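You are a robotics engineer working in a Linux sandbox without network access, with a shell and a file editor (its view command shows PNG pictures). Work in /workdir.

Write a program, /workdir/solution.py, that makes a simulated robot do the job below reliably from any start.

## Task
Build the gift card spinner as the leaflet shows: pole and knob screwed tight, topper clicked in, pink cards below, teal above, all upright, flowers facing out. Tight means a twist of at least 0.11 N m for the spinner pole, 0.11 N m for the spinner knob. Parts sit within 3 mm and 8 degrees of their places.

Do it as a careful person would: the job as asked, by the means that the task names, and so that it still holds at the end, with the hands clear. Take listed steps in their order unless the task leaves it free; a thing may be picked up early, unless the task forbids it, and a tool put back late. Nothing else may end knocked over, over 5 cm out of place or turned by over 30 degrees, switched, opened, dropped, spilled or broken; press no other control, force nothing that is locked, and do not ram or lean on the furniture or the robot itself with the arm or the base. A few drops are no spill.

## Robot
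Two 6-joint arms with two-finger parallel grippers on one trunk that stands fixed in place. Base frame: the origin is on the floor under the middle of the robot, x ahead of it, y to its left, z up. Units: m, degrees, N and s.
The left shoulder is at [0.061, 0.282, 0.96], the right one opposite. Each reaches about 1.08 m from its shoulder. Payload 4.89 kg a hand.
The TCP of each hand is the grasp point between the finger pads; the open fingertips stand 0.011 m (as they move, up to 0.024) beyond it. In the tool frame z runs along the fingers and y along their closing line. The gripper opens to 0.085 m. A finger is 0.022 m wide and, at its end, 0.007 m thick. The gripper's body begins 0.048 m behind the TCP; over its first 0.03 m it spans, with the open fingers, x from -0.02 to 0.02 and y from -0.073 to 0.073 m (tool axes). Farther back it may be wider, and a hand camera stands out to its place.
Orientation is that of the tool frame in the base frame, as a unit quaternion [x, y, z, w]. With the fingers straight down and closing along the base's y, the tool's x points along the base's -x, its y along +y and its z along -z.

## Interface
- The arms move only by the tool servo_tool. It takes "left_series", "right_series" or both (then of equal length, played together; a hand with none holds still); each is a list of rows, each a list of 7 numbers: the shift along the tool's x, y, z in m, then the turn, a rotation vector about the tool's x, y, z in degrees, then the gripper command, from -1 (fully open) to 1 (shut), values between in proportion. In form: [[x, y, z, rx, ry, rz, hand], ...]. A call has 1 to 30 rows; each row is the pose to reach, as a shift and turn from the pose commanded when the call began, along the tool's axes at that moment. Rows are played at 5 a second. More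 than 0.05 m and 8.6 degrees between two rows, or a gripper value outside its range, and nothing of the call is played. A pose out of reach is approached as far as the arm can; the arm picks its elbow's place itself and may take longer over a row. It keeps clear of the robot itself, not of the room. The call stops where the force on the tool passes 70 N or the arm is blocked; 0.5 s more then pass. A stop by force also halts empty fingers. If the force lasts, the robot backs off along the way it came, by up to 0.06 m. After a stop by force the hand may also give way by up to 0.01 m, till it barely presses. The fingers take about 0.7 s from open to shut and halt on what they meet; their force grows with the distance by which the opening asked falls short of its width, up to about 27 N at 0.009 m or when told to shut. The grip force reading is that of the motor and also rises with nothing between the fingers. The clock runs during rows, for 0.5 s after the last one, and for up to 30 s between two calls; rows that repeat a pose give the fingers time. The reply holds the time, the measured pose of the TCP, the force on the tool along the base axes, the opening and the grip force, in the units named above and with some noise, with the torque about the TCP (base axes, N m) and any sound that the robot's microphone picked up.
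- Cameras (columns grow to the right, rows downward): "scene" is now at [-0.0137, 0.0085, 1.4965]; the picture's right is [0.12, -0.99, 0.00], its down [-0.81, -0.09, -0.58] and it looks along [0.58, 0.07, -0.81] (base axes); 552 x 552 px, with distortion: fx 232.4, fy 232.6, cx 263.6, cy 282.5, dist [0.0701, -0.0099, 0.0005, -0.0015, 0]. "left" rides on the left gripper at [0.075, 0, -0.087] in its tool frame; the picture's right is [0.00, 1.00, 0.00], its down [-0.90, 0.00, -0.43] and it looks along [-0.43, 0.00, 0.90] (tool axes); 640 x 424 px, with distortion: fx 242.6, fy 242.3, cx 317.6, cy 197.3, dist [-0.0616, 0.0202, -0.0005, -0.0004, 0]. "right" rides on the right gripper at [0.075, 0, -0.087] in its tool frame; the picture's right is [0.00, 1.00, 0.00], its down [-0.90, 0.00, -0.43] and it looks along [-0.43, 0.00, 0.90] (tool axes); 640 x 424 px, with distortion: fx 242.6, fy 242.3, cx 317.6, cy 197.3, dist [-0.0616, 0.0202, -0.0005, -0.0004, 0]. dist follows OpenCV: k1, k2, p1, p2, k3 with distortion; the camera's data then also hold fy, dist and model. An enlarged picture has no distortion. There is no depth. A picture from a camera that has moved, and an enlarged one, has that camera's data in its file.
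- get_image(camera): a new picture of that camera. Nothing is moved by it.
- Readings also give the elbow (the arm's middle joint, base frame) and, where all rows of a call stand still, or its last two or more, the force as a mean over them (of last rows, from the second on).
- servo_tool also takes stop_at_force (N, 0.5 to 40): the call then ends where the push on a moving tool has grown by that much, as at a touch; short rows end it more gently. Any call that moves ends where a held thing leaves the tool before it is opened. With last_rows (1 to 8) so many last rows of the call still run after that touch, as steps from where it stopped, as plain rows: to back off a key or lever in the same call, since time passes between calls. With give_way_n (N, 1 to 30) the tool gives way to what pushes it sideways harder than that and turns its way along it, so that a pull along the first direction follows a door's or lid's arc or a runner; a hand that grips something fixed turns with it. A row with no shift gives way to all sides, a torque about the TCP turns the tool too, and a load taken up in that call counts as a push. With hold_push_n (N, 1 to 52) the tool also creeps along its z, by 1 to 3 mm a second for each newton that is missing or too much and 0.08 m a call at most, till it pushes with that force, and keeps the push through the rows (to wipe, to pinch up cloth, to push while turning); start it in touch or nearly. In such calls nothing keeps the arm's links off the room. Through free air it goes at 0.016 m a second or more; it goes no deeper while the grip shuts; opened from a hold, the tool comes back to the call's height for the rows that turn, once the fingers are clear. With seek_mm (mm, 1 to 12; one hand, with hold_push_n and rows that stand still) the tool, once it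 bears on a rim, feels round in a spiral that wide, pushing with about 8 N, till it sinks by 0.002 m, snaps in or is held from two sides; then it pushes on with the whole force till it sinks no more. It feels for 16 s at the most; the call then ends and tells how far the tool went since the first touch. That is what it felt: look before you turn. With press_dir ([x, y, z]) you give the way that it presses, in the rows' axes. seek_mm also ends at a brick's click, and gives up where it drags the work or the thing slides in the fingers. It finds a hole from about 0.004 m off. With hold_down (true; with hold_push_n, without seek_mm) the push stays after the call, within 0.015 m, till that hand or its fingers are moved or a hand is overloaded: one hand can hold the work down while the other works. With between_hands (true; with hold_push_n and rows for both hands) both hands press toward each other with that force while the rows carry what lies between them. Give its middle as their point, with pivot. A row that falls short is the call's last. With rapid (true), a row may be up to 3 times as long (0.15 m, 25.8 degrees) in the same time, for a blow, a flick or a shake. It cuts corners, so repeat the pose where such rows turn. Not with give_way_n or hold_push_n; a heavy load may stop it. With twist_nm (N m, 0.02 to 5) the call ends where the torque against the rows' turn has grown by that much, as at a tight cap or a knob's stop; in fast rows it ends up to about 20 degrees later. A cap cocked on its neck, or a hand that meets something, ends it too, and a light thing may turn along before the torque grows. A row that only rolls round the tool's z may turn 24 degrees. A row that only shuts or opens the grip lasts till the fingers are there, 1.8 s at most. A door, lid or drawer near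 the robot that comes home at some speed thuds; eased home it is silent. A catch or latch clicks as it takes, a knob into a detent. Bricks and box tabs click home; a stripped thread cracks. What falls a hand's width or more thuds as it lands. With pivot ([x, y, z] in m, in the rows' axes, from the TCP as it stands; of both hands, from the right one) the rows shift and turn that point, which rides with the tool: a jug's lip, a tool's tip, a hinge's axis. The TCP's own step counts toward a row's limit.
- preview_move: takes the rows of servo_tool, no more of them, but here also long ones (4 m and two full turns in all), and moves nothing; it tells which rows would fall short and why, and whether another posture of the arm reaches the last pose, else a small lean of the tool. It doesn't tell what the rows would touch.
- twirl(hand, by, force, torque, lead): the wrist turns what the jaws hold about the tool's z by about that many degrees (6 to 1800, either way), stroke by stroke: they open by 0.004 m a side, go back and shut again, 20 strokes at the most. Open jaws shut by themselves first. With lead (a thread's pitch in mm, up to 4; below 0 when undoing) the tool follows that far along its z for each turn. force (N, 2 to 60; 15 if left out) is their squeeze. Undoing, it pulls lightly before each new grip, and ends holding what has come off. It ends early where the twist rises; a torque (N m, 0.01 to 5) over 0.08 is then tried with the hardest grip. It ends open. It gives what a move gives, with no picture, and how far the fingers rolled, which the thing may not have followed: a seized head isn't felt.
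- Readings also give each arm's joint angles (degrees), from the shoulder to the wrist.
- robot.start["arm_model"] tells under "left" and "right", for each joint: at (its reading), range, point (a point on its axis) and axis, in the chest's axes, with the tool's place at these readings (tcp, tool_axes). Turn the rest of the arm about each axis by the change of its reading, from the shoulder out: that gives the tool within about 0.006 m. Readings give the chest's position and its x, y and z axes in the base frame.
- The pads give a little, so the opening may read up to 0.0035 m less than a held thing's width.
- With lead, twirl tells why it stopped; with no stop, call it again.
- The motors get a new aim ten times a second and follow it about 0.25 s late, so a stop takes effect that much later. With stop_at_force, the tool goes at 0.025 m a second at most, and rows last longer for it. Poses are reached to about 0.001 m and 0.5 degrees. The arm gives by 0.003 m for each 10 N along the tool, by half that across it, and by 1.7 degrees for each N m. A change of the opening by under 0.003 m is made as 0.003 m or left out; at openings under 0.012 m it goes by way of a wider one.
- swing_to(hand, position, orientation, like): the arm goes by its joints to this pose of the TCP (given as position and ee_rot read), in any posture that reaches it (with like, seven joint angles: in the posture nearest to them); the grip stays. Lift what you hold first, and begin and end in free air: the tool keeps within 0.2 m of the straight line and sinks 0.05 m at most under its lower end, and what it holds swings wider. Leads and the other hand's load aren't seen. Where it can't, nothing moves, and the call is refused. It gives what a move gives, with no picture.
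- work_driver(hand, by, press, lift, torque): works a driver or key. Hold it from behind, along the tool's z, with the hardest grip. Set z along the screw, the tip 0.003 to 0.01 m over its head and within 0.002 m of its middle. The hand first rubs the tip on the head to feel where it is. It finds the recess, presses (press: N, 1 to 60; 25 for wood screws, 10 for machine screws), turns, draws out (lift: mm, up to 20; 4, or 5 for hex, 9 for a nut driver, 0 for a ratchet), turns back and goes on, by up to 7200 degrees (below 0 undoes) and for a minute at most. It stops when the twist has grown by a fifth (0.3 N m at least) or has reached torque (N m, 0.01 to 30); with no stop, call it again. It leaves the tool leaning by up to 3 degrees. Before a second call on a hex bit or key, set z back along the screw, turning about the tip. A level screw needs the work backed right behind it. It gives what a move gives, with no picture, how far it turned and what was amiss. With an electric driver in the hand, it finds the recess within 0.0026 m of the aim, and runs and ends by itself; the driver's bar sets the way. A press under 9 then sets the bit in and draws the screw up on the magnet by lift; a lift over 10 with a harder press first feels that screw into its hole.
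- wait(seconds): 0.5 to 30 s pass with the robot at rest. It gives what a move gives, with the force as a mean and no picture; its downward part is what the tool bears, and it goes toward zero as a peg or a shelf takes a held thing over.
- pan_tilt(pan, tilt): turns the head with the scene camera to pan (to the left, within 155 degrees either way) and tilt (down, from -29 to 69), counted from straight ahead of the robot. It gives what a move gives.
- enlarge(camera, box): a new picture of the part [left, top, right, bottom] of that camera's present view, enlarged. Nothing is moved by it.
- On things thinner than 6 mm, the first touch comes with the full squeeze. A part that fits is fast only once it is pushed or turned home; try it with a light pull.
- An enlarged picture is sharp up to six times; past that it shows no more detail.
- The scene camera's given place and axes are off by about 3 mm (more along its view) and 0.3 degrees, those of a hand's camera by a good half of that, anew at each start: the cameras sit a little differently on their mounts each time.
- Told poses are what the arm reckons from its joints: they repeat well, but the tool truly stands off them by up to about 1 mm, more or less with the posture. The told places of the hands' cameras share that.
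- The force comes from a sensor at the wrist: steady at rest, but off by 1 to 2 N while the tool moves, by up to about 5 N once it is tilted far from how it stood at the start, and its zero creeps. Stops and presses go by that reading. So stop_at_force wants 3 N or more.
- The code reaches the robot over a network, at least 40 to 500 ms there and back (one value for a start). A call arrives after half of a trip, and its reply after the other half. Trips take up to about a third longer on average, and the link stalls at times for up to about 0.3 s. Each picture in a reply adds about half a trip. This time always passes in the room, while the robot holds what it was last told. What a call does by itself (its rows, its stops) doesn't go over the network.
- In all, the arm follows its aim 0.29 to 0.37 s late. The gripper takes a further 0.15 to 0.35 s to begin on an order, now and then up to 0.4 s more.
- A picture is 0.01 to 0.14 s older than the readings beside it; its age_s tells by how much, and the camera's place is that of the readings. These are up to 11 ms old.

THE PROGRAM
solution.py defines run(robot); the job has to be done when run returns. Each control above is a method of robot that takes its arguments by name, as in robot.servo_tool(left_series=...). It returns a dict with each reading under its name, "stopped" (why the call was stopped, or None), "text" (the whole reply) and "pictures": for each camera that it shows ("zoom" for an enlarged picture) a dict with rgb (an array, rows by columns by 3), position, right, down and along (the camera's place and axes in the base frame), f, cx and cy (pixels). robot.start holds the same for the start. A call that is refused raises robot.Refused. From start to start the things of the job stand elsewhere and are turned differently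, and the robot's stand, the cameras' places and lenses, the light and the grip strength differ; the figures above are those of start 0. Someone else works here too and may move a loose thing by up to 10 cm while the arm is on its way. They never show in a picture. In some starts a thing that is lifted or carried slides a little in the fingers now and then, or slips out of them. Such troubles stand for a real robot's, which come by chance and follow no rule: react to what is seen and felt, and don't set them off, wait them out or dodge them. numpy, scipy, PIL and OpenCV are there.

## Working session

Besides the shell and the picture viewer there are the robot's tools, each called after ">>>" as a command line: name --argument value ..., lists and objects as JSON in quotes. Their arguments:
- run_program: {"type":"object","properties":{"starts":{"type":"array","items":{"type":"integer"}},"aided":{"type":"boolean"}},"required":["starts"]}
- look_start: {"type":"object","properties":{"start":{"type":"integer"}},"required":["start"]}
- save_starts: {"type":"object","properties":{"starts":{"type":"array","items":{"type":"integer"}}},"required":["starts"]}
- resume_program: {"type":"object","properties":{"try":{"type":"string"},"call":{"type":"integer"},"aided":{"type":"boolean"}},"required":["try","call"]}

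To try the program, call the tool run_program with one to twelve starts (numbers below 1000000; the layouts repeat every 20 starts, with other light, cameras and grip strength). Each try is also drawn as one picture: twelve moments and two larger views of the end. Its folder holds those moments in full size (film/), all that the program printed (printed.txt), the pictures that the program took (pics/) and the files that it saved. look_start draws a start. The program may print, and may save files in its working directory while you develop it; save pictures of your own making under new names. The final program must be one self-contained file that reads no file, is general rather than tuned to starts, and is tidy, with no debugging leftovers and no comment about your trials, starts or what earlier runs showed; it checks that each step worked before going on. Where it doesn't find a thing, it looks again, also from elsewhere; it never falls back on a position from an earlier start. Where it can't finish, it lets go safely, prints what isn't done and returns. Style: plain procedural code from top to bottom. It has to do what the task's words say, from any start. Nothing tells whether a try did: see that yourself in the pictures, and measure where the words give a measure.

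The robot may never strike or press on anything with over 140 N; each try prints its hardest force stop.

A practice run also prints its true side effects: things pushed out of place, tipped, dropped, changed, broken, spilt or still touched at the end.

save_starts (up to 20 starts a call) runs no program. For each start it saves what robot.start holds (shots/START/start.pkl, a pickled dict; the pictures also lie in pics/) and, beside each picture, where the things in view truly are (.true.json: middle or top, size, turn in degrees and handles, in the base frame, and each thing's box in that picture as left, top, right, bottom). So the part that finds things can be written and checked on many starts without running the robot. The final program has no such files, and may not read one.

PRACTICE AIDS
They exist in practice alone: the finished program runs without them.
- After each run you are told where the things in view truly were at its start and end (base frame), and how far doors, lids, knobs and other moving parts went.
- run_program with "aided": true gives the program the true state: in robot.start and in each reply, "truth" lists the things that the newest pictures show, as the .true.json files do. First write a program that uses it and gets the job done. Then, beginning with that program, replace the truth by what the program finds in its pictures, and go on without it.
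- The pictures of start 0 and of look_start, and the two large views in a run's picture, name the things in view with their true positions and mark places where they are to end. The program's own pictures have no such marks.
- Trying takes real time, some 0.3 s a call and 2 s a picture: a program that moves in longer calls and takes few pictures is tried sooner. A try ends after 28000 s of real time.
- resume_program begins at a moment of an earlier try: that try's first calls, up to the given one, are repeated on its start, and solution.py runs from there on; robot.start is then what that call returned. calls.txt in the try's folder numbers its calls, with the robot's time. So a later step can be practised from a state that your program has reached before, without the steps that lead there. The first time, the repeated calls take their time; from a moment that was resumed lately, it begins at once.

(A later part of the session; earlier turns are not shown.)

View /workdir/m.png

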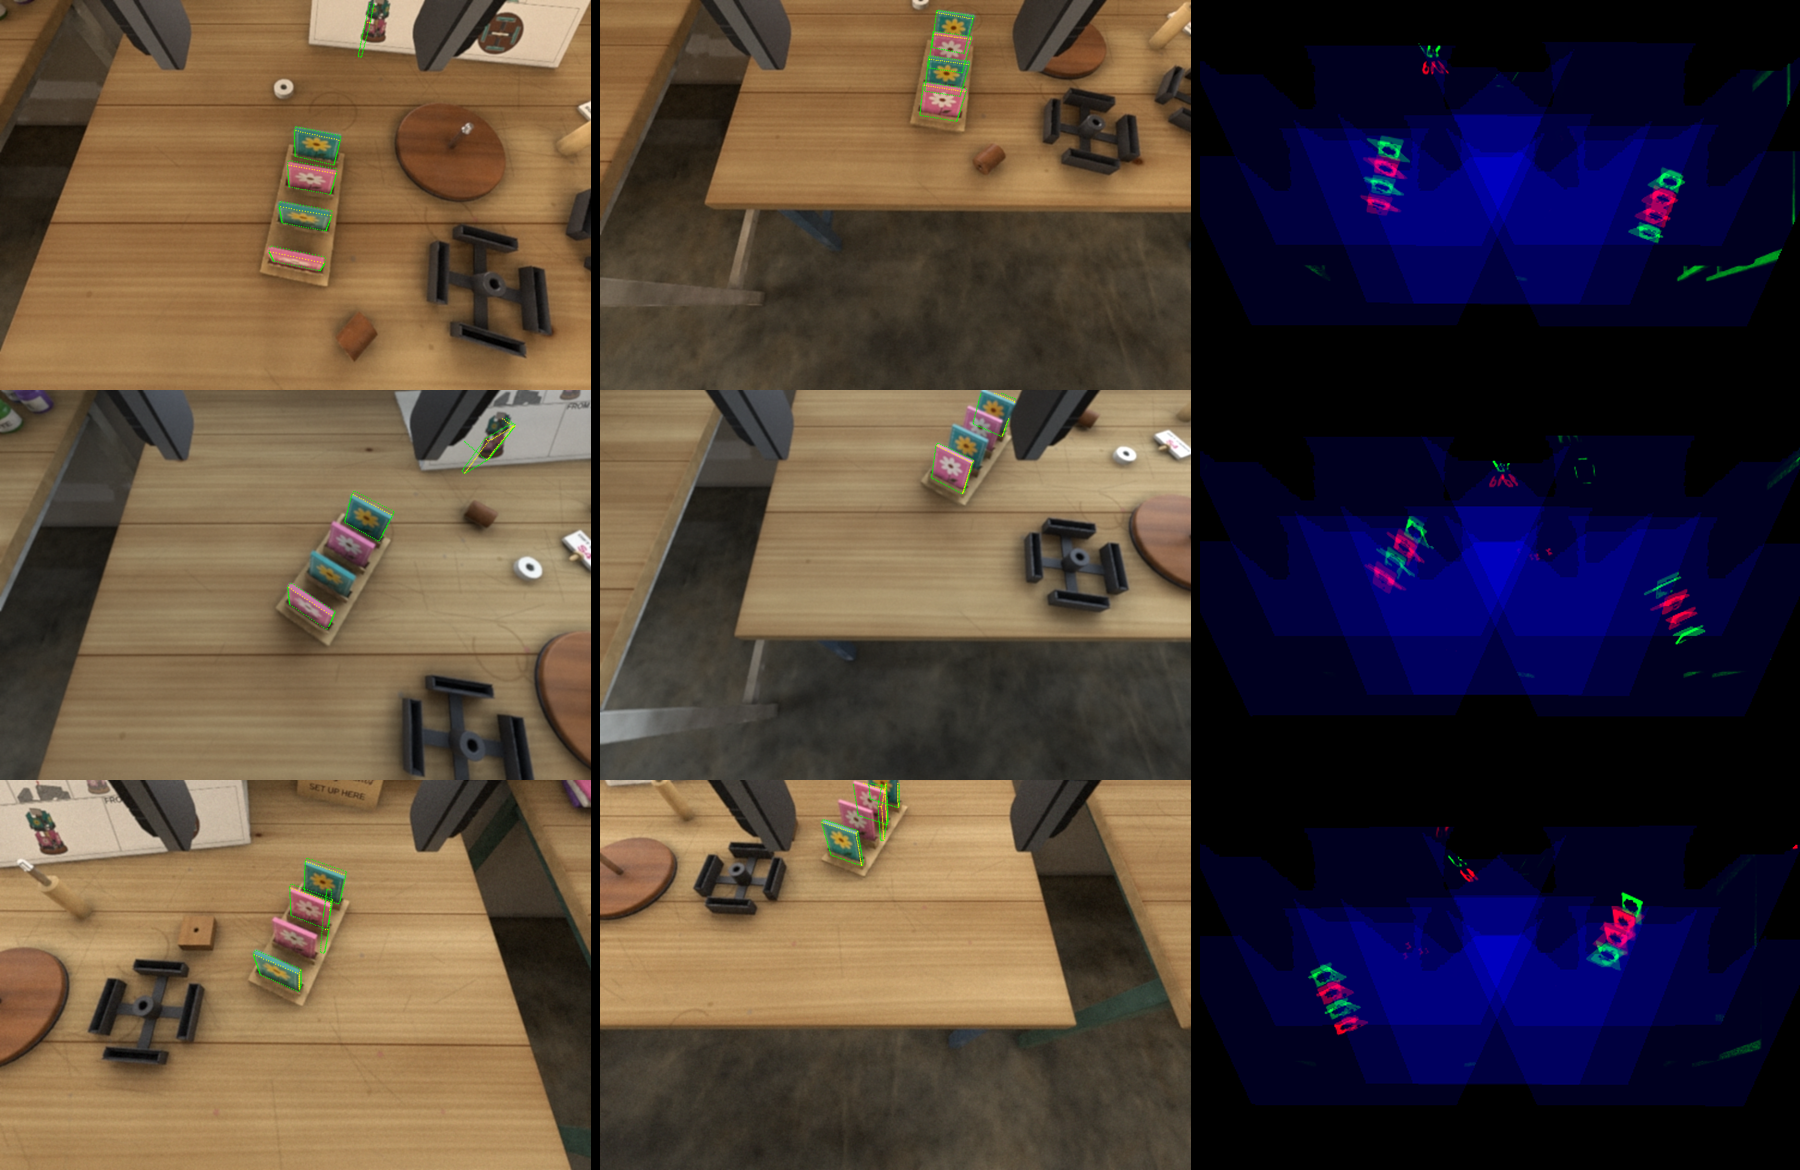

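```bash
cd /workdir; cat build.sh; wc -l src/*.py dev/*.py; cat src/a_head.py src/b_models.py
```

```text
#!/bin/sh
# build.sh            -> final solution.py
# build.sh dev [file] -> with logging (and another run())
cd /workdir
if [ "$1" = dev ]; then cat src/*.py dev/log.py $2 > solution.py; else cat src/*.py > solution.py; fi
python -m py_compile solution.py && wc -l solution.py
   71 src/a_head.py
  129 src/b_models.py
   35 src/c_aview.py
  152 src/c_fit.py
  144 src/d_search.py
   91 src/e_reach.py
  105 src/f_move.py
   51 src/g_survey.py
   26 dev/colours.py
   14 dev/fake.py
   51 dev/lib.py
   47 dev/log.py
    9 dev/mont.py
   10 dev/recal.py
   10 dev/show.py
   14 dev/t1.py
   26 dev/t2.py
   15 dev/t3.py
   26 dev/t4.py
   21 dev/t5.py
   24 dev/t6.py
    9 dev/t7.py
   33 dev/tune.py
   27 dev/x2.py
   79 dev/xlib.py
   42 dev/xlib2.py
 1261 total
"""Builds the gift card spinner: ring, carousel, pole, pink cards, carousel, knob, teal cards, topper.

Every part is a small 3-D model whose edges are fitted to the hand cameras' pictures, on the table,
in the fingers and on the spinner. Moves are checked against the arms' reach and against all things
seen. Lengths are in m, angles in degrees, poses are 4 x 4 matrices in the base frame.
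"""
import functools
import itertools

import cv2
import numpy as np
from scipy import ndimage
from scipy.spatial import ConvexHull
from scipy.spatial.transform import Rotation
from scipy.special import expit

TABLE = 0.74
HANDS = {"left": 1, "right": -1}
X, Y, Z = np.eye(3)
WIDE = 0.085

# What the program knows: the robot, its last reading, the things and obstacles seen, and each hand's state.
STATE = {}


class Trouble(Exception):
    """A step did not work; the text says what was seen or felt."""


# ---------------------------------------------------------------- poses

def turn(axis, angle):
    return cv2.Rodrigues(np.radians(angle) * np.asarray(axis, float))[0]


def frame(position=(0, 0, 0), axes=np.eye(3)):
    pose = np.eye(4)
    pose[:3, :3], pose[:3, 3] = axes, position
    return pose


def apply(pose, points):
    return np.asarray(points) @ pose[:3, :3].T + pose[:3, 3]


def inverse(pose):
    return frame(-pose[:3, :3].T @ pose[:3, 3], pose[:3, :3].T)


def wrap(angle, period=360):
    return (angle + period / 2) % period - period / 2


def heading(direction):
    return np.degrees(np.arctan2(direction[1], direction[0]))


def apart(a, b):
    return np.hypot(a[0] - b[0], a[1] - b[1])


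def tool_pose(position, yaw=0, pitch=0):
    """The jaws close level; with pitch above 0 the fingers lean away from the camera's side."""
    return frame(position, turn(Z, yaw) @ turn(Y, 180 - pitch))


def tool_angles(pose):
    yaw = wrap(heading(pose[:3, 1]) - 90)
    return yaw, np.degrees(np.arctan2(pose[:3, 2] @ turn(Z, yaw) @ X, -pose[2, 2]))


# ---------------------------------------------------------------- models of the things

# The materials, and how much a step in brightness counts at their outlines beside a step in colour.
COLOURS = {"grey": 0.6, "white": 0.5, "black": 0.6, "pink": 0.3, "teal": 0.3, "brown": 0.12, "pale": 1.0}


def edge_samples(start, end, face_a, face_b, sharp, colour):
    """Points along an edge, with its direction, the normals of its two faces and the length that each stands for."""
    length = np.linalg.norm(end - start)
    count = max(1, round(length / 0.003))
    return [[*(start + (end - start) * share), *(end - start) / length, *face_a, *face_b, sharp, length / count,
             list(COLOURS).index(colour)] for share in (np.arange(count) + 0.5) / count]


def convex(colour, corners):
    hull = ConvexHull(corners)
    normals, samples = hull.equations[:, :3], []
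    for i, (triangle, neighbours) in enumerate(zip(hull.simplices, hull.neighbors)):
        for k, j in enumerate(neighbours):
            if j > i and normals[i] @ normals[j] < 0.9999:
                start, end = hull.points[np.delete(triangle, k)]
                samples += edge_samples(start, end, normals[i], normals[j], normals[i] @ normals[j] < 0.5, colour)
    return {"planes": np.unique(hull.equations.round(7), axis=0), "corners": hull.points[hull.vertices],
            "samples": samples, "colour": colour}


def circle(radius, height, count=24):
    angles = np.linspace(0, 2 * np.pi, count, endpoint=False)
    radius *= 3 / (2 + np.cos(angles[1] / 2))
    return np.c_[radius * np.cos(angles), radius * np.sin(angles), np.full(count, height)]


def rod(colour, radius, low, high, bevel_low=0.0, bevel_high=0.0):
    rings = {(radius - bevel_low, low), (radius, low + bevel_low), (radius, high - bevel_high),
             (radius - bevel_high, high)}
    return convex(colour, np.vstack([circle(*ring, 64 if radius > 0.05 else 24) for ring in sorted(rings)]))


def slab(colour, depth, width, low, high, pose=np.eye(4), flare=0.0):
    return convex(colour, apply(pose, [(i * (depth + more) / 2, j * (width + more) / 2, z) for i in (-1, 1)
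                                       for j in (-1, 1) for z, more in ((low, 0), (high, flare))]))


def model(pieces, period=360, probe_step=0.007):
    """The period is the turn about its z after which the thing has the same shape; 0 if it is round.
    Its edges serve to fit it to pictures; its probes and planes serve to measure gaps."""
    samples = np.vstack([piece["samples"] for piece in pieces])
    points, solids = samples[:, :3], [piece["planes"] for piece in pieces]
    probes = np.vstack([points[np.unique(np.floor(points / probe_step), axis=0, return_index=True)[1]]]
                       + [piece["corners"][::1 + len(piece["corners"]) // 24] for piece in pieces])
    low, high = points.min(0), points.max(0)
    return {"points": points, "along": samples[:, 3:6], "face_a": samples[:, 6:9], "face_b": samples[:, 9:12],
            "sharp": samples[:, 12] > 0, "length": samples[:, 13], "colour": samples[:, 14].astype(int),
            "pieces": pieces, "solids": solids, "planes": np.vstack(solids), "probes": probes,
            "starts": np.cumsum([0] + [len(planes) for planes in solids[:-1]]), "period": period,
            "middle": (low + high) / 2, "radius": np.linalg.norm(points - (low + high) / 2, axis=1).max()}


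def distances(shape, pose, points):
    """How far the points are outside a shape, at least; below 0 inside."""
    heights = apply(inverse(pose), points) @ shape["planes"][:, :3].T + shape["planes"][:, 3]
    return np.maximum.reduceat(heights, shape["starts"], axis=1).min(1)


def gap(shape_a, pose_a, shape_b, pose_b):
    rough = (np.linalg.norm(apply(pose_a, shape_a["middle"]) - apply(pose_b, shape_b["middle"]))
             - shape_a["radius"] - shape_b["radius"])
    if rough > 0.03:
        return rough
    return min(distances(shape_a, pose_a, apply(pose_b, shape_b["probes"])).min(),
               distances(shape_b, pose_b, apply(pose_a, shape_a["probes"])).min())


POCKETS = [frame(axes=turn(Z, 90 * i)) @ frame([0.0517, 0, 0]) for i in range(4)]
MODELS = {
    "foot": model([rod("brown", 0.0735, 0.005, 0.016, 0, 0.002), rod("grey", 0.005, 0.016, 0.0625),
                   rod("grey", 0.004, 0.0625, 0.075, 0, 0.0014)], 0),
    "carousel": model([rod("black", 0.012, 0, 0.034), slab("black", 0.0138, 0.091, 0, 0.004),
                       slab("black", 0.091, 0.0138, 0, 0.004)]
                      + [slab("black", 0.0124, 0.063, 0, 0.026, pocket, 0.0013) for pocket in POCKETS], 90),
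    "pink": model([slab("pink", 0.0057, 0.0557, 0, 0.076)], 180),
    "teal": model([slab("teal", 0.0057, 0.0557, 0, 0.076)], 180),
    "topper": model([slab("white", 0.0066, 0.0555, 0.02, 0.055), rod("pale", 0.007, 0.0145, 0.02),
                     rod("pale", 0.0028, 0.001, 0.0145, 0.002)], 180),
    "ring": model([rod("white", 0.0149, 0, 0.012, 0.0005, 0.0005)], 0),
    "pole": model([rod("pale", 0.0124, 0, 0.08), rod("grey", 0.005, 0.08, 0.1145),
                   rod("grey", 0.004, 0.1145, 0.127, 0, 0.0014)], 0),
    "block": model([slab("brown", 0.044, 0.044, 0, 0.022)], 90),
    "knob": model([rod("brown", 0.0138, 0, 0.036, 0.0006, 0.0006)], 0),
}
SLOT = model([slab("pale", 0.046, 0.08, -0.008, 0), slab("pale", 0.014, 0.065, 0, 0.016)])
CARDS = ("pink", "teal")
COUNTS = {"foot": 1, "carousel": 2, "pink": 4, "teal": 4, "topper": 1, "ring": 1, "pole": 1, "block": 1, "knob": 1}

# The ways in which a thing can rest: its turn about its y, the height of its origin over the table, the turn about
# the vertical after which it looks the same, and the colour and height of the section by which it is searched for.
STANCES = {
    "foot": [(0, 0, 0, "brown", 0.012)],
    "carousel": [(0, 0, 90, "black", 0.02)],
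    "pink": [(0, 0.008, 180, "pink", 0.06), (90, 0.003, 180, "pink", 0.003)],
    "teal": [(0, 0.008, 180, "teal", 0.06), (90, 0.003, 180, "teal", 0.003)],
    "topper": [(96, 0.0085, 360, "white", 0.005)],
    "ring": [(0, 0, 0, "white", 0.008), (90, 0.015, 180, "white", 0.015)],
    "pole": [(0, 0, 0, "pale", 0.04), (90, 0.0125, 360, "grey", 0.0125)],
    "block": [(0, 0, 90, "brown", 0.015)],
    "knob": [(90, 0.014, 180, "brown", 0.014), (0, 0, 0, "brown", 0.02)],
}


def finger_tip(opening):
    """How far the fingertips stand beyond the TCP."""
    return np.sqrt(0.05715 ** 2 - (opening / 2 - 0.005) ** 2) - 0.0328


@functools.cache
def hand_model(millimetres):
    """The gripper at an opening, in the tool frame. The last two pieces, neck and camera, are never in view."""
    inner, tip = millimetres / 2000, finger_tip(millimetres / 1000)
    pad = [(inner, tip - 0.04), (inner + 0.018, tip - 0.04), (inner + 0.0075, tip), (inner, tip)]
    links = [(0.004, -0.08), (0.06, -0.08), (max(0.062, inner + 0.031), -0.055), (inner + 0.022, tip - 0.034),
             (inner + 0.007, tip - 0.034)]
    palm = [(0, -0.085), (0.038, -0.085), (0.038, -0.048), (0, -0.048)]
    pieces = [convex("black", [(x, side * y, z) for y, z in section for x in (-half, half)])
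              for section, half in ((pad, 0.011), (links, 0.02), (palm, 0.02)) for side in (1, -1)]
    camera = frame([0.075, 0, -0.087], turn(Y, -25.6))
    return model(pieces + [rod("black", 0.04, -0.22, -0.078), slab("black", 0.048, 0.048, -0.03, 0.003, camera)],
                 probe_step=0.05)
```

```bash
cd /workdir; cat src/c_aview.py src/c_fit.py src/d_search.py
```

```text
# ---------------------------------------------------------------- pictures

def colour_maps(image):
    """How much each pixel looks like each material. The image is divided by the table's colour."""
    logs = np.log(cv2.GaussianBlur(image, (0, 0), 0.8) + 0.03)
    light, red, blue = logs.mean(2), logs[..., 0] - logs[..., 1], logs[..., 2] - logs[..., 1]
    grey = expit((blue - 0.15) / 0.03) * expit((red + 0.45) / 0.04) * expit((-0.02 - red) / 0.03)
    return {"grey": grey, "white": grey * expit((light - 0.25) / 0.08), "black": grey * expit(-(light + 0.1) / 0.1),
            "pink": expit((red - 0.08) / 0.03) * expit((blue - 0.3) / 0.04), "teal": expit((-0.5 - red) / 0.05),
            "brown": expit((red - 0.06) / 0.02) * expit((0.22 - blue) / 0.03),
            "pale": expit((0.1 - np.abs(red)) / 0.03) * expit((0.18 - np.abs(blue + 0.03)) / 0.03)}


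def aim(view, camera):
    view["pose"], view["into"] = camera, inverse(camera)


def make_view(picture, tool, opening, table_colour=None):
    rgb = picture["rgb"].astype(np.float32)
    view = {"f": picture["f"], "centre": np.array([picture["cx"], picture["cy"]]), "tool": tool,
            "hand": (hand_model(round(opening * 1000))["solids"][:-2], tool), "image": rgb}
    view["told"] = frame(picture["position"], Rotation.from_matrix(
        np.transpose([picture["right"], picture["down"], picture["along"]])).as_matrix())
    aim(view, view["told"])
    columns, rows = np.meshgrid(np.arange(0, rgb.shape[1] + 4, 4), np.arange(0, rgb.shape[0] + 4, 4))
    rays = np.c_[(np.c_[columns.ravel(), rows.ravel()] - view["centre"]) / view["f"], np.ones(rows.size)]
    covered = hidden(apply(view["pose"], rays), view["pose"][:3, 3], *view["hand"]).reshape(rows.shape)
    view["past fingers"] = np.float32(~ndimage.binary_dilation(covered))
    if table_colour is None:
        table_colour = np.median(rgb[rgb[..., 0] > 1.25 * rgb[..., 2]], axis=0)
    view.update(table_colour=table_colour, image=rgb / table_colour)
    view["colours"] = colour_maps(view["image"])
    return view


# ---------------------------------------------------------------- fitting models to pictures

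def project(view, points):
    local = apply(view["into"], points)
    return local[..., :2] * (view["f"] / np.maximum(local[..., 2:], 0.01)) + view["centre"]


def lookup(image, pixels):
    """The image's values at pixels, given as rows by columns by (u, v)."""
    return cv2.remap(image, pixels.astype(np.float32), None, cv2.INTER_LINEAR, borderMode=cv2.BORDER_REPLICATE)


def in_picture(view, pixels, border=3):
    return np.all((pixels > border) & (pixels < np.array(view["image"].shape[1::-1]) - 1 - border), axis=-1)


def hidden(points, eye, solids, pose=np.eye(4), behind=False):
    """Which points have one of the solids before them (or, with behind, anywhere on their line of sight)."""
    back = inverse(pose)
    eye = apply(back, eye)
    rays = apply(back, points) - eye
    result = np.zeros(len(rays), bool)
    limit = 9 if behind else 1 - 0.001 / np.linalg.norm(rays, axis=1)
    for planes in solids:
        rates = planes[:, :3] @ rays.T + 1e-12
        shares = -(planes @ [*eye, 1] + 0.0001)[:, None] / rates
        enter = np.where(rates < 0, shares, 0).max(0)
        result |= (enter < np.where(rates > 0, shares, 9).min(0)) & (enter < limit)
    return result


def outline(kind, pose, view, others=()):
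    """The model's edges that the view can show: points, directions, outward normals, lengths, on the rim or not."""
    shape = MODELS[kind]
    eye = apply(inverse(pose), view["pose"][:3, 3])
    sight = eye - shape["points"]
    sight /= np.linalg.norm(sight, axis=1)[:, None]
    facing_a, facing_b = np.sum(shape["face_a"] * sight, 1), np.sum(shape["face_b"] * sight, 1)
    contour = (facing_a > 0) != (facing_b > 0)
    keep = np.flatnonzero(contour | shape["sharp"] & (facing_a > 0.1) & (facing_b > 0.1))
    keep = keep[~hidden(shape["points"][keep], eye, shape["solids"])]
    points = apply(pose, shape["points"][keep])
    seen = in_picture(view, project(view, points))
    for solids, place in (view["hand"], *others):
        if seen.any():
            seen[seen] = ~hidden(points[seen], view["pose"][:3, 3], solids, place)
    keep, points = keep[seen], points[seen]
    out = np.cross(shape["along"][keep], sight[keep])
    foreshortening = np.linalg.norm(out, axis=1) + 1e-9
    out *= (np.sign(np.sum(out * (shape["face_a"] + shape["face_b"])[keep], 1) + 1e-9) / foreshortening)[:, None]
    rim = contour[keep] & ~hidden(shape["points"][keep] + 0.0015 * out, eye, shape["solids"], behind=True)
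    return {"points": points, "along": shape["along"][keep] @ pose[:3, :3].T, "out": out @ pose[:3, :3].T,
            "length": shape["length"][keep] * foreshortening, "rim": rim, "colour": shape["colour"][keep]}


def edge_profiles(edges, view, offsets):
    """How much the picture looks like each edge, at each offset along the edge's normal."""
    across = edges["points"][:, None] + offsets[:, None] * edges["out"][:, None]
    pixels = [project(view, across + slide * edges["along"][:, None] * edges["length"][:, None, None])
              for slide in (0, -0.4, -0.2, 0.2, 0.4)]
    colours = sum(lookup(view["image"], p) for p in pixels) / len(pixels)
    light = colours.mean(2)
    light_weight = np.where(edges["rim"], np.array(list(COLOURS.values()))[edges["colour"]], 1)
    colours -= ((1 - light_weight[:, None]) * light)[..., None]
    pixel = np.linalg.norm(edges["points"].mean(0) - view["pose"][:3, 3]) / view["f"]
    step = offsets[1] - offsets[0]
    width = max(1.2 * pixel, 0.0003, 0.8 * step) / step
    slope = np.linalg.norm(ndimage.gaussian_filter1d(colours, width, axis=1, order=1), axis=2) * width
    level = 0.25 + ndimage.gaussian_filter1d(light, 3 * width, axis=1)
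    strength = slope / (slope + level * (0.01 + 0.02 * light_weight[:, None]))
    strength *= (slope / (ndimage.maximum_filter1d(slope, 2 * int(2 * width) + 1, axis=1) + 1e-6)) ** 3
    likeness = sum(lookup(view["colours"][colour], pixels[0]) * (edges["colour"] == i)[:, None]
                   for i, colour in enumerate(COLOURS) if i in edges["colour"])
    gap = int(max(2.5 * pixel, 0.001) / step + 1)
    inside, outside = (ndimage.shift(likeness, (0, way * gap), order=0, mode="nearest") for way in (1, -1))
    return strength * np.where(edges["rim"][:, None], 0.3 + 0.7 * inside * (1 - 0.5 * outside), 0.6)


def moved(pose, middle, motion):
    """The pose after a shift (motion[:3]) and a turn about the middle (motion[3:], in radians)."""
    axes = cv2.Rodrigues(np.array(motion[3:]))[0]
    return frame(middle + motion[:3] - axes @ middle, axes) @ pose


def shift(direction, span):
    return np.r_[span * np.asarray(direction), 0, 0, 0]


def twist(axis, span):
    return np.r_[0, 0, 0, np.radians(span) * np.asarray(axis)]


def solve_edges(profiles, offsets, rates, weights, amounts, widths):
    """The amounts of motion that bring the edges onto the nearest peaks in their profiles."""
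    before, level, after = profiles[:, :-2], profiles[:, 1:-1], profiles[:, 2:]
    rows, columns = np.nonzero((level > before) & (level >= after) & (level > 0.05))
    before, level, after = before[rows, columns], level[rows, columns], after[rows, columns]
    peaks = offsets[columns + 1] + (offsets[1] - offsets[0]) * (after - before) / (4 * level - 2 * (before + after))
    for width in widths:
        misses = peaks - rates[rows] @ amounts
        near = level ** 2 * np.exp(-0.5 * (misses / width) ** 2)
        trust = weights[rows] * near ** 2 / (np.bincount(rows, near)[rows] + 1e-9)
        pulls = rates[rows].T * trust
        amounts = amounts + np.linalg.solve(pulls @ rates[rows] + 1e-10 * np.eye(len(amounts)), pulls @ misses)
    return amounts


def fit(kind, pose, views, freedoms, others=(), rounds=3):
    """Moves the model within the freedoms (shifts and twists) onto the pictures. Gives its pose and a mark, 0 to 1."""
    freedoms, span = np.array(freedoms), 1.0
    for _ in range(rounds):
        middle = apply(pose, MODELS[kind]["middle"])
        parts = [(view, outline(kind, pose, view, others)) for view in views]
        parts = [(view, edges) for view, edges in parts if len(edges["points"]) > 5]
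        if not parts:
            return pose, 0.0
        rates = np.vstack([np.c_[edges["out"], np.cross(edges["points"] - middle, edges["out"])] @ freedoms.T
                           for _, edges in parts])
        weights = np.concatenate([edges["length"] for _, edges in parts])
        weights /= weights.sum()
        reach = span * np.linalg.norm(rates, axis=1).max() + 0.002
        offsets = np.linspace(-reach, reach, 81)
        step = offsets[1] - offsets[0]
        profiles = np.vstack([edge_profiles(edges, view, offsets) for view, edges in parts])
        ticks = np.linspace(-span, span, {1: 41, 2: 31, 3: 13, 4: 7}.get(len(freedoms), 5))
        trials = np.stack(np.meshgrid(*[ticks] * len(freedoms)), -1).reshape(-1, len(freedoms))
        blur = max(0.3 * (ticks[1] - ticks[0]) * np.linalg.norm(rates, axis=1).mean(), step)
        columns = np.clip(np.rint(trials @ rates.T / step + 40), 0, 80).astype(int)
        marks = ndimage.gaussian_filter1d(profiles, blur / step, axis=1)[np.arange(len(rates)), columns] @ weights
        best = trials[np.argmax(marks * (1 - 0.03 * np.sum((trials / span) ** 2, 1)))]
        widths = np.geomspace(2 * blur, max(step, 0.0003), 10)
        best = solve_edges(profiles, offsets, rates, weights, best, widths)
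        pose, span = moved(pose, middle, best @ freedoms), span / 3
    columns = np.clip(np.rint(rates @ best / step + 40), 0, 80).astype(int)
    profiles = ndimage.maximum_filter1d(profiles, 2 * int(0.0004 / step) + 1, axis=1)
    return pose, float(profiles[np.arange(len(rates)), columns] @ weights)


def mounting_error(views, places):
    """The correction of a camera's mounting that makes the foot's places in these views agree, and what is left."""
    rows, sides = [np.c_[np.diag([0.1] * 3 + [0.06] * 3), np.zeros((6, 2))]], [np.zeros(6)]
    for view, place in zip(views, places):
        axes, local = view["pose"][:3, :3], apply(view["into"], place)
        sight = axes @ local / np.linalg.norm(local)
        trust = np.eye(3) - 0.7 * np.outer(sight, sight)
        rows.append(trust @ np.c_[axes, axes @ np.cross(np.eye(3), local).T, -np.eye(3)[:, :2]])
        sides.append(trust @ (TABLE * Z - place))
    rows, sides = np.vstack(rows), np.concatenate(sides)
    solution = np.linalg.lstsq(rows, sides, rcond=None)[0]
    return moved(np.eye(4), np.zeros(3), solution[:6]), np.abs(rows @ solution - sides)[6:].max()


# ---------------------------------------------------------------- searching pictures for things

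CELL = 0.003
SIGN_MIDDLE = 0.038 * Z
GRID = np.stack(np.meshgrid(np.arange(0.36, 1.25, CELL), np.arange(-0.75, 0.75, CELL), indexing="ij"), -1)


def colour_chart(views, colour, height):
    """For each cell of the grid, at a height over the table: how much its views show the colour, and how many do."""
    points = np.dstack([GRID, np.full(GRID.shape[:2], TABLE + height)])
    total, count = np.zeros((2, *GRID.shape[:2]), np.float32)
    for view in views:
        pixels = project(view, points)
        seen = in_picture(view, pixels) & (lookup(view["past fingers"], pixels / 4) > 0.99)
        total += seen * lookup(view["colours"][colour], pixels)
        count += seen
    return total / np.maximum(count, 1), count


def pillar_chart(views):
    """For each cell of the grid: how much the views show upright edges on both sides of a pole that stands there."""
    total, count = np.zeros((2, *GRID.shape[:2]), np.float32)
    for view in views:
        light = cv2.GaussianBlur(view["image"].mean(2), (0, 0), 1.2)
        slope = np.dstack(np.gradient(light)[::-1]) / (light[..., None] + 0.2)
        rays = np.dstack(np.indices(light.shape)[::-1]) - project(view, view["pose"][:3, 3] - Z)
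        rays /= np.linalg.norm(rays, axis=2, keepdims=True) + 1e-9
        across, along = np.abs(rays[..., 0] * slope[..., 1] - rays[..., 1] * slope[..., 0]), np.sum(rays * slope, 2)
        edges = cv2.dilate(np.float32(across / (across + 3 * np.abs(along) + 0.015)), np.ones((3, 3)))
        sideways = (GRID - view["pose"][:2, 3]) @ turn(Z, 90)[:2, :2]
        sideways /= np.linalg.norm(sideways, axis=2, keepdims=True) + 1e-9
        sides, seen = np.zeros((2, *GRID.shape[:2])), True
        for side, height in itertools.product((0, 1), np.linspace(0.012, 0.076, 5)):
            points = np.dstack([GRID + (side - 0.5) * 0.025 * sideways, np.full(GRID.shape[:2], TABLE + height)])
            pixels = project(view, points)
            seen &= in_picture(view, pixels) & (lookup(view["past fingers"], pixels / 4) > 0.99)
            sides[side] += lookup(edges, pixels) / 5
        total += seen * np.sqrt(sides[0] * sides[1]) * lookup(view["colours"]["pale"], project(
            view, np.dstack([GRID, np.full(GRID.shape[:2], TABLE + 0.05)])))
        count += seen
    return total / (count + 0.5)


def resting(kind, stance, place, yaw):
    """The pose of a thing that rests on the table with its middle over the place."""
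    axes = turn(Z, yaw) @ turn(Y, stance[0])
    return frame([*(place[:2] - (axes @ MODELS[kind]["middle"])[:2]), TABLE + stance[1]], axes)


def middle_of(kind, pose):
    return apply(pose, MODELS[kind]["middle"])


def template(kind, stance, yaw):
    """The thing's section less the band round it, each with the weight 1."""
    cells = int(MODELS[kind]["radius"] / CELL) + 6
    ticks = CELL * np.arange(-cells, cells + 1)
    points = np.array([(x, y, TABLE + stance[4]) for x in ticks for y in ticks])
    points = apply(inverse(resting(kind, stance, np.zeros(2), yaw)), points)
    inside = np.any([(points @ piece["planes"][:, :3].T + piece["planes"][:, 3]).max(1) < 0.0005
                     for piece in MODELS[kind]["pieces"] if piece["colour"] == stance[3]], axis=0)
    steps = ndimage.distance_transform_edt(~inside.reshape(len(ticks), -1))
    band = (steps > 2) & (steps <= 5)
    return np.float32((steps == 0) / inside.sum() - band / band.sum())


def candidates(kind, stance, views, allowed, most):
    """The poses at which the pictures' colours are most like the thing's section."""
    yaws = np.arange(0, stance[2] or 1, 10)
    if stance[3] == "pale":
        scores = pillar_chart(views)[None]
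    else:
        chart, count = colour_chart(views, *stance[3:])
        scores = np.array([cv2.filter2D(chart, -1, template(kind, stance, yaw)) for yaw in yaws]) * (count > 0)
    best = scores.max(0) * allowed
    peaks = np.argwhere((best == ndimage.maximum_filter(best, 9)) & (best > 0.12))
    peaks = sorted(map(tuple, peaks), key=lambda cell: -best[cell])[:most]
    return [resting(kind, stance, GRID[cell], yaws[scores[:, cell[0], cell[1]].argmax()]) for cell in peaks]


def on_table_freedoms(stance, reach, swing):
    return [shift(X, reach), shift(Y, reach)] + ([twist(Z, swing)] if stance[2] else [])


def occluders(things, but=None):
    return [(MODELS[thing["kind"]]["solids"], thing["pose"]) for thing in things if thing is not but]


def overlap(kind, pose, thing, slack):
    """Whether a thing at this pose would share room with another."""
    return (gap(MODELS[kind], pose, MODELS[thing["kind"]], thing["pose"]) < -slack
            or np.linalg.norm(middle_of(kind, pose) - middle_of(thing["kind"], thing["pose"])) < 0.015)


def solidity(kind, pose, views):
    """1 less the share of the thing's place in which the pictures show bare table."""
    piece, shares = MODELS[kind]["pieces"][0], [0.0]
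    points = np.array([(a + b) / 2 for a, b in itertools.combinations(piece["corners"][::1 + len(piece["corners"]) // 9], 2)])
    points = apply(pose, 0.8 * points + 0.2 * points.mean(0))
    points = points[points[:, 2] > min(TABLE + 0.04, points[:, 2].mean())]
    for view in views if piece["colour"] != "pale" else ():
        pixels = project(view, points)
        shares.append(np.mean(lookup(view["colours"]["pale"], pixels[None])[0] * in_picture(view, pixels)))
    return 1 - max(shares)


def search(kind, views, known, allowed=True, stances=None):
    """The matches of a kind of thing on the table, other than the things known; the best first."""
    matches = []
    for stance in stances or STANCES[kind]:
        for pose in candidates(kind, stance, views, allowed, 2 * COUNTS[kind] + 4):
            if any(overlap(kind, pose, thing, 0.006) for thing in known):
                continue
            middle = middle_of(kind, pose)
            near = [view for view in views if in_picture(view, project(view, middle), 10)
                    and not hidden(middle[None], view["pose"][:3, 3], *view["hand"])[0]]
            near = sorted(near, key=lambda view: apart(view["pose"][:3, 3], middle))[:3]
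            others = occluders([thing for thing in known if apart(thing["pose"][:3, 3], middle) < 0.16])
            for start in [pose] + [moved(pose, apply(pose, SIGN_MIDDLE), twist(Z, 180))] * (kind == "topper"):
                slot = [(SLOT["solids"], start)] * (kind in CARDS and stance[0] == 0)
                pose, mark = fit(kind, start, near, on_table_freedoms(stance, 0.008, 12), others + slot)
                mark *= solidity(kind, pose, near) * (1 if stance is STANCES[kind][0] else 0.9)
                matches.append({"kind": kind, "stance": stance, "pose": pose, "mark": mark})
    found = []
    for match in sorted(matches, key=lambda match: -match["mark"]):
        if not any(overlap(kind, match["pose"], thing, 0.002) for thing in known + found):
            found.append(match)
    return found


def find_boards(views):
    """Large light things, such as the leaflet on its easel, as solids that lean away from the robot."""
    light = colour_chart(views, "grey", 0)[0] - colour_chart(views, "black", 0)[0]
    patches, count = ndimage.label(ndimage.binary_opening(light > 0.4, iterations=3))
    boards = []
    for i in range(count):
        points = GRID[patches == i + 1]
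        if len(points) * CELL ** 2 > 0.005:
            rim = cv2.approxPolyDP(cv2.convexHull(np.float32(points)), 0.005, True)[:, 0]
            corners = [(x + lean, y, z) for x, y in rim for lean, z in ((0, TABLE), (0.05, TABLE + 0.28))]
            boards.append((model([convex("white", corners)], probe_step=0.02), np.eye(4)))
    return boards
```

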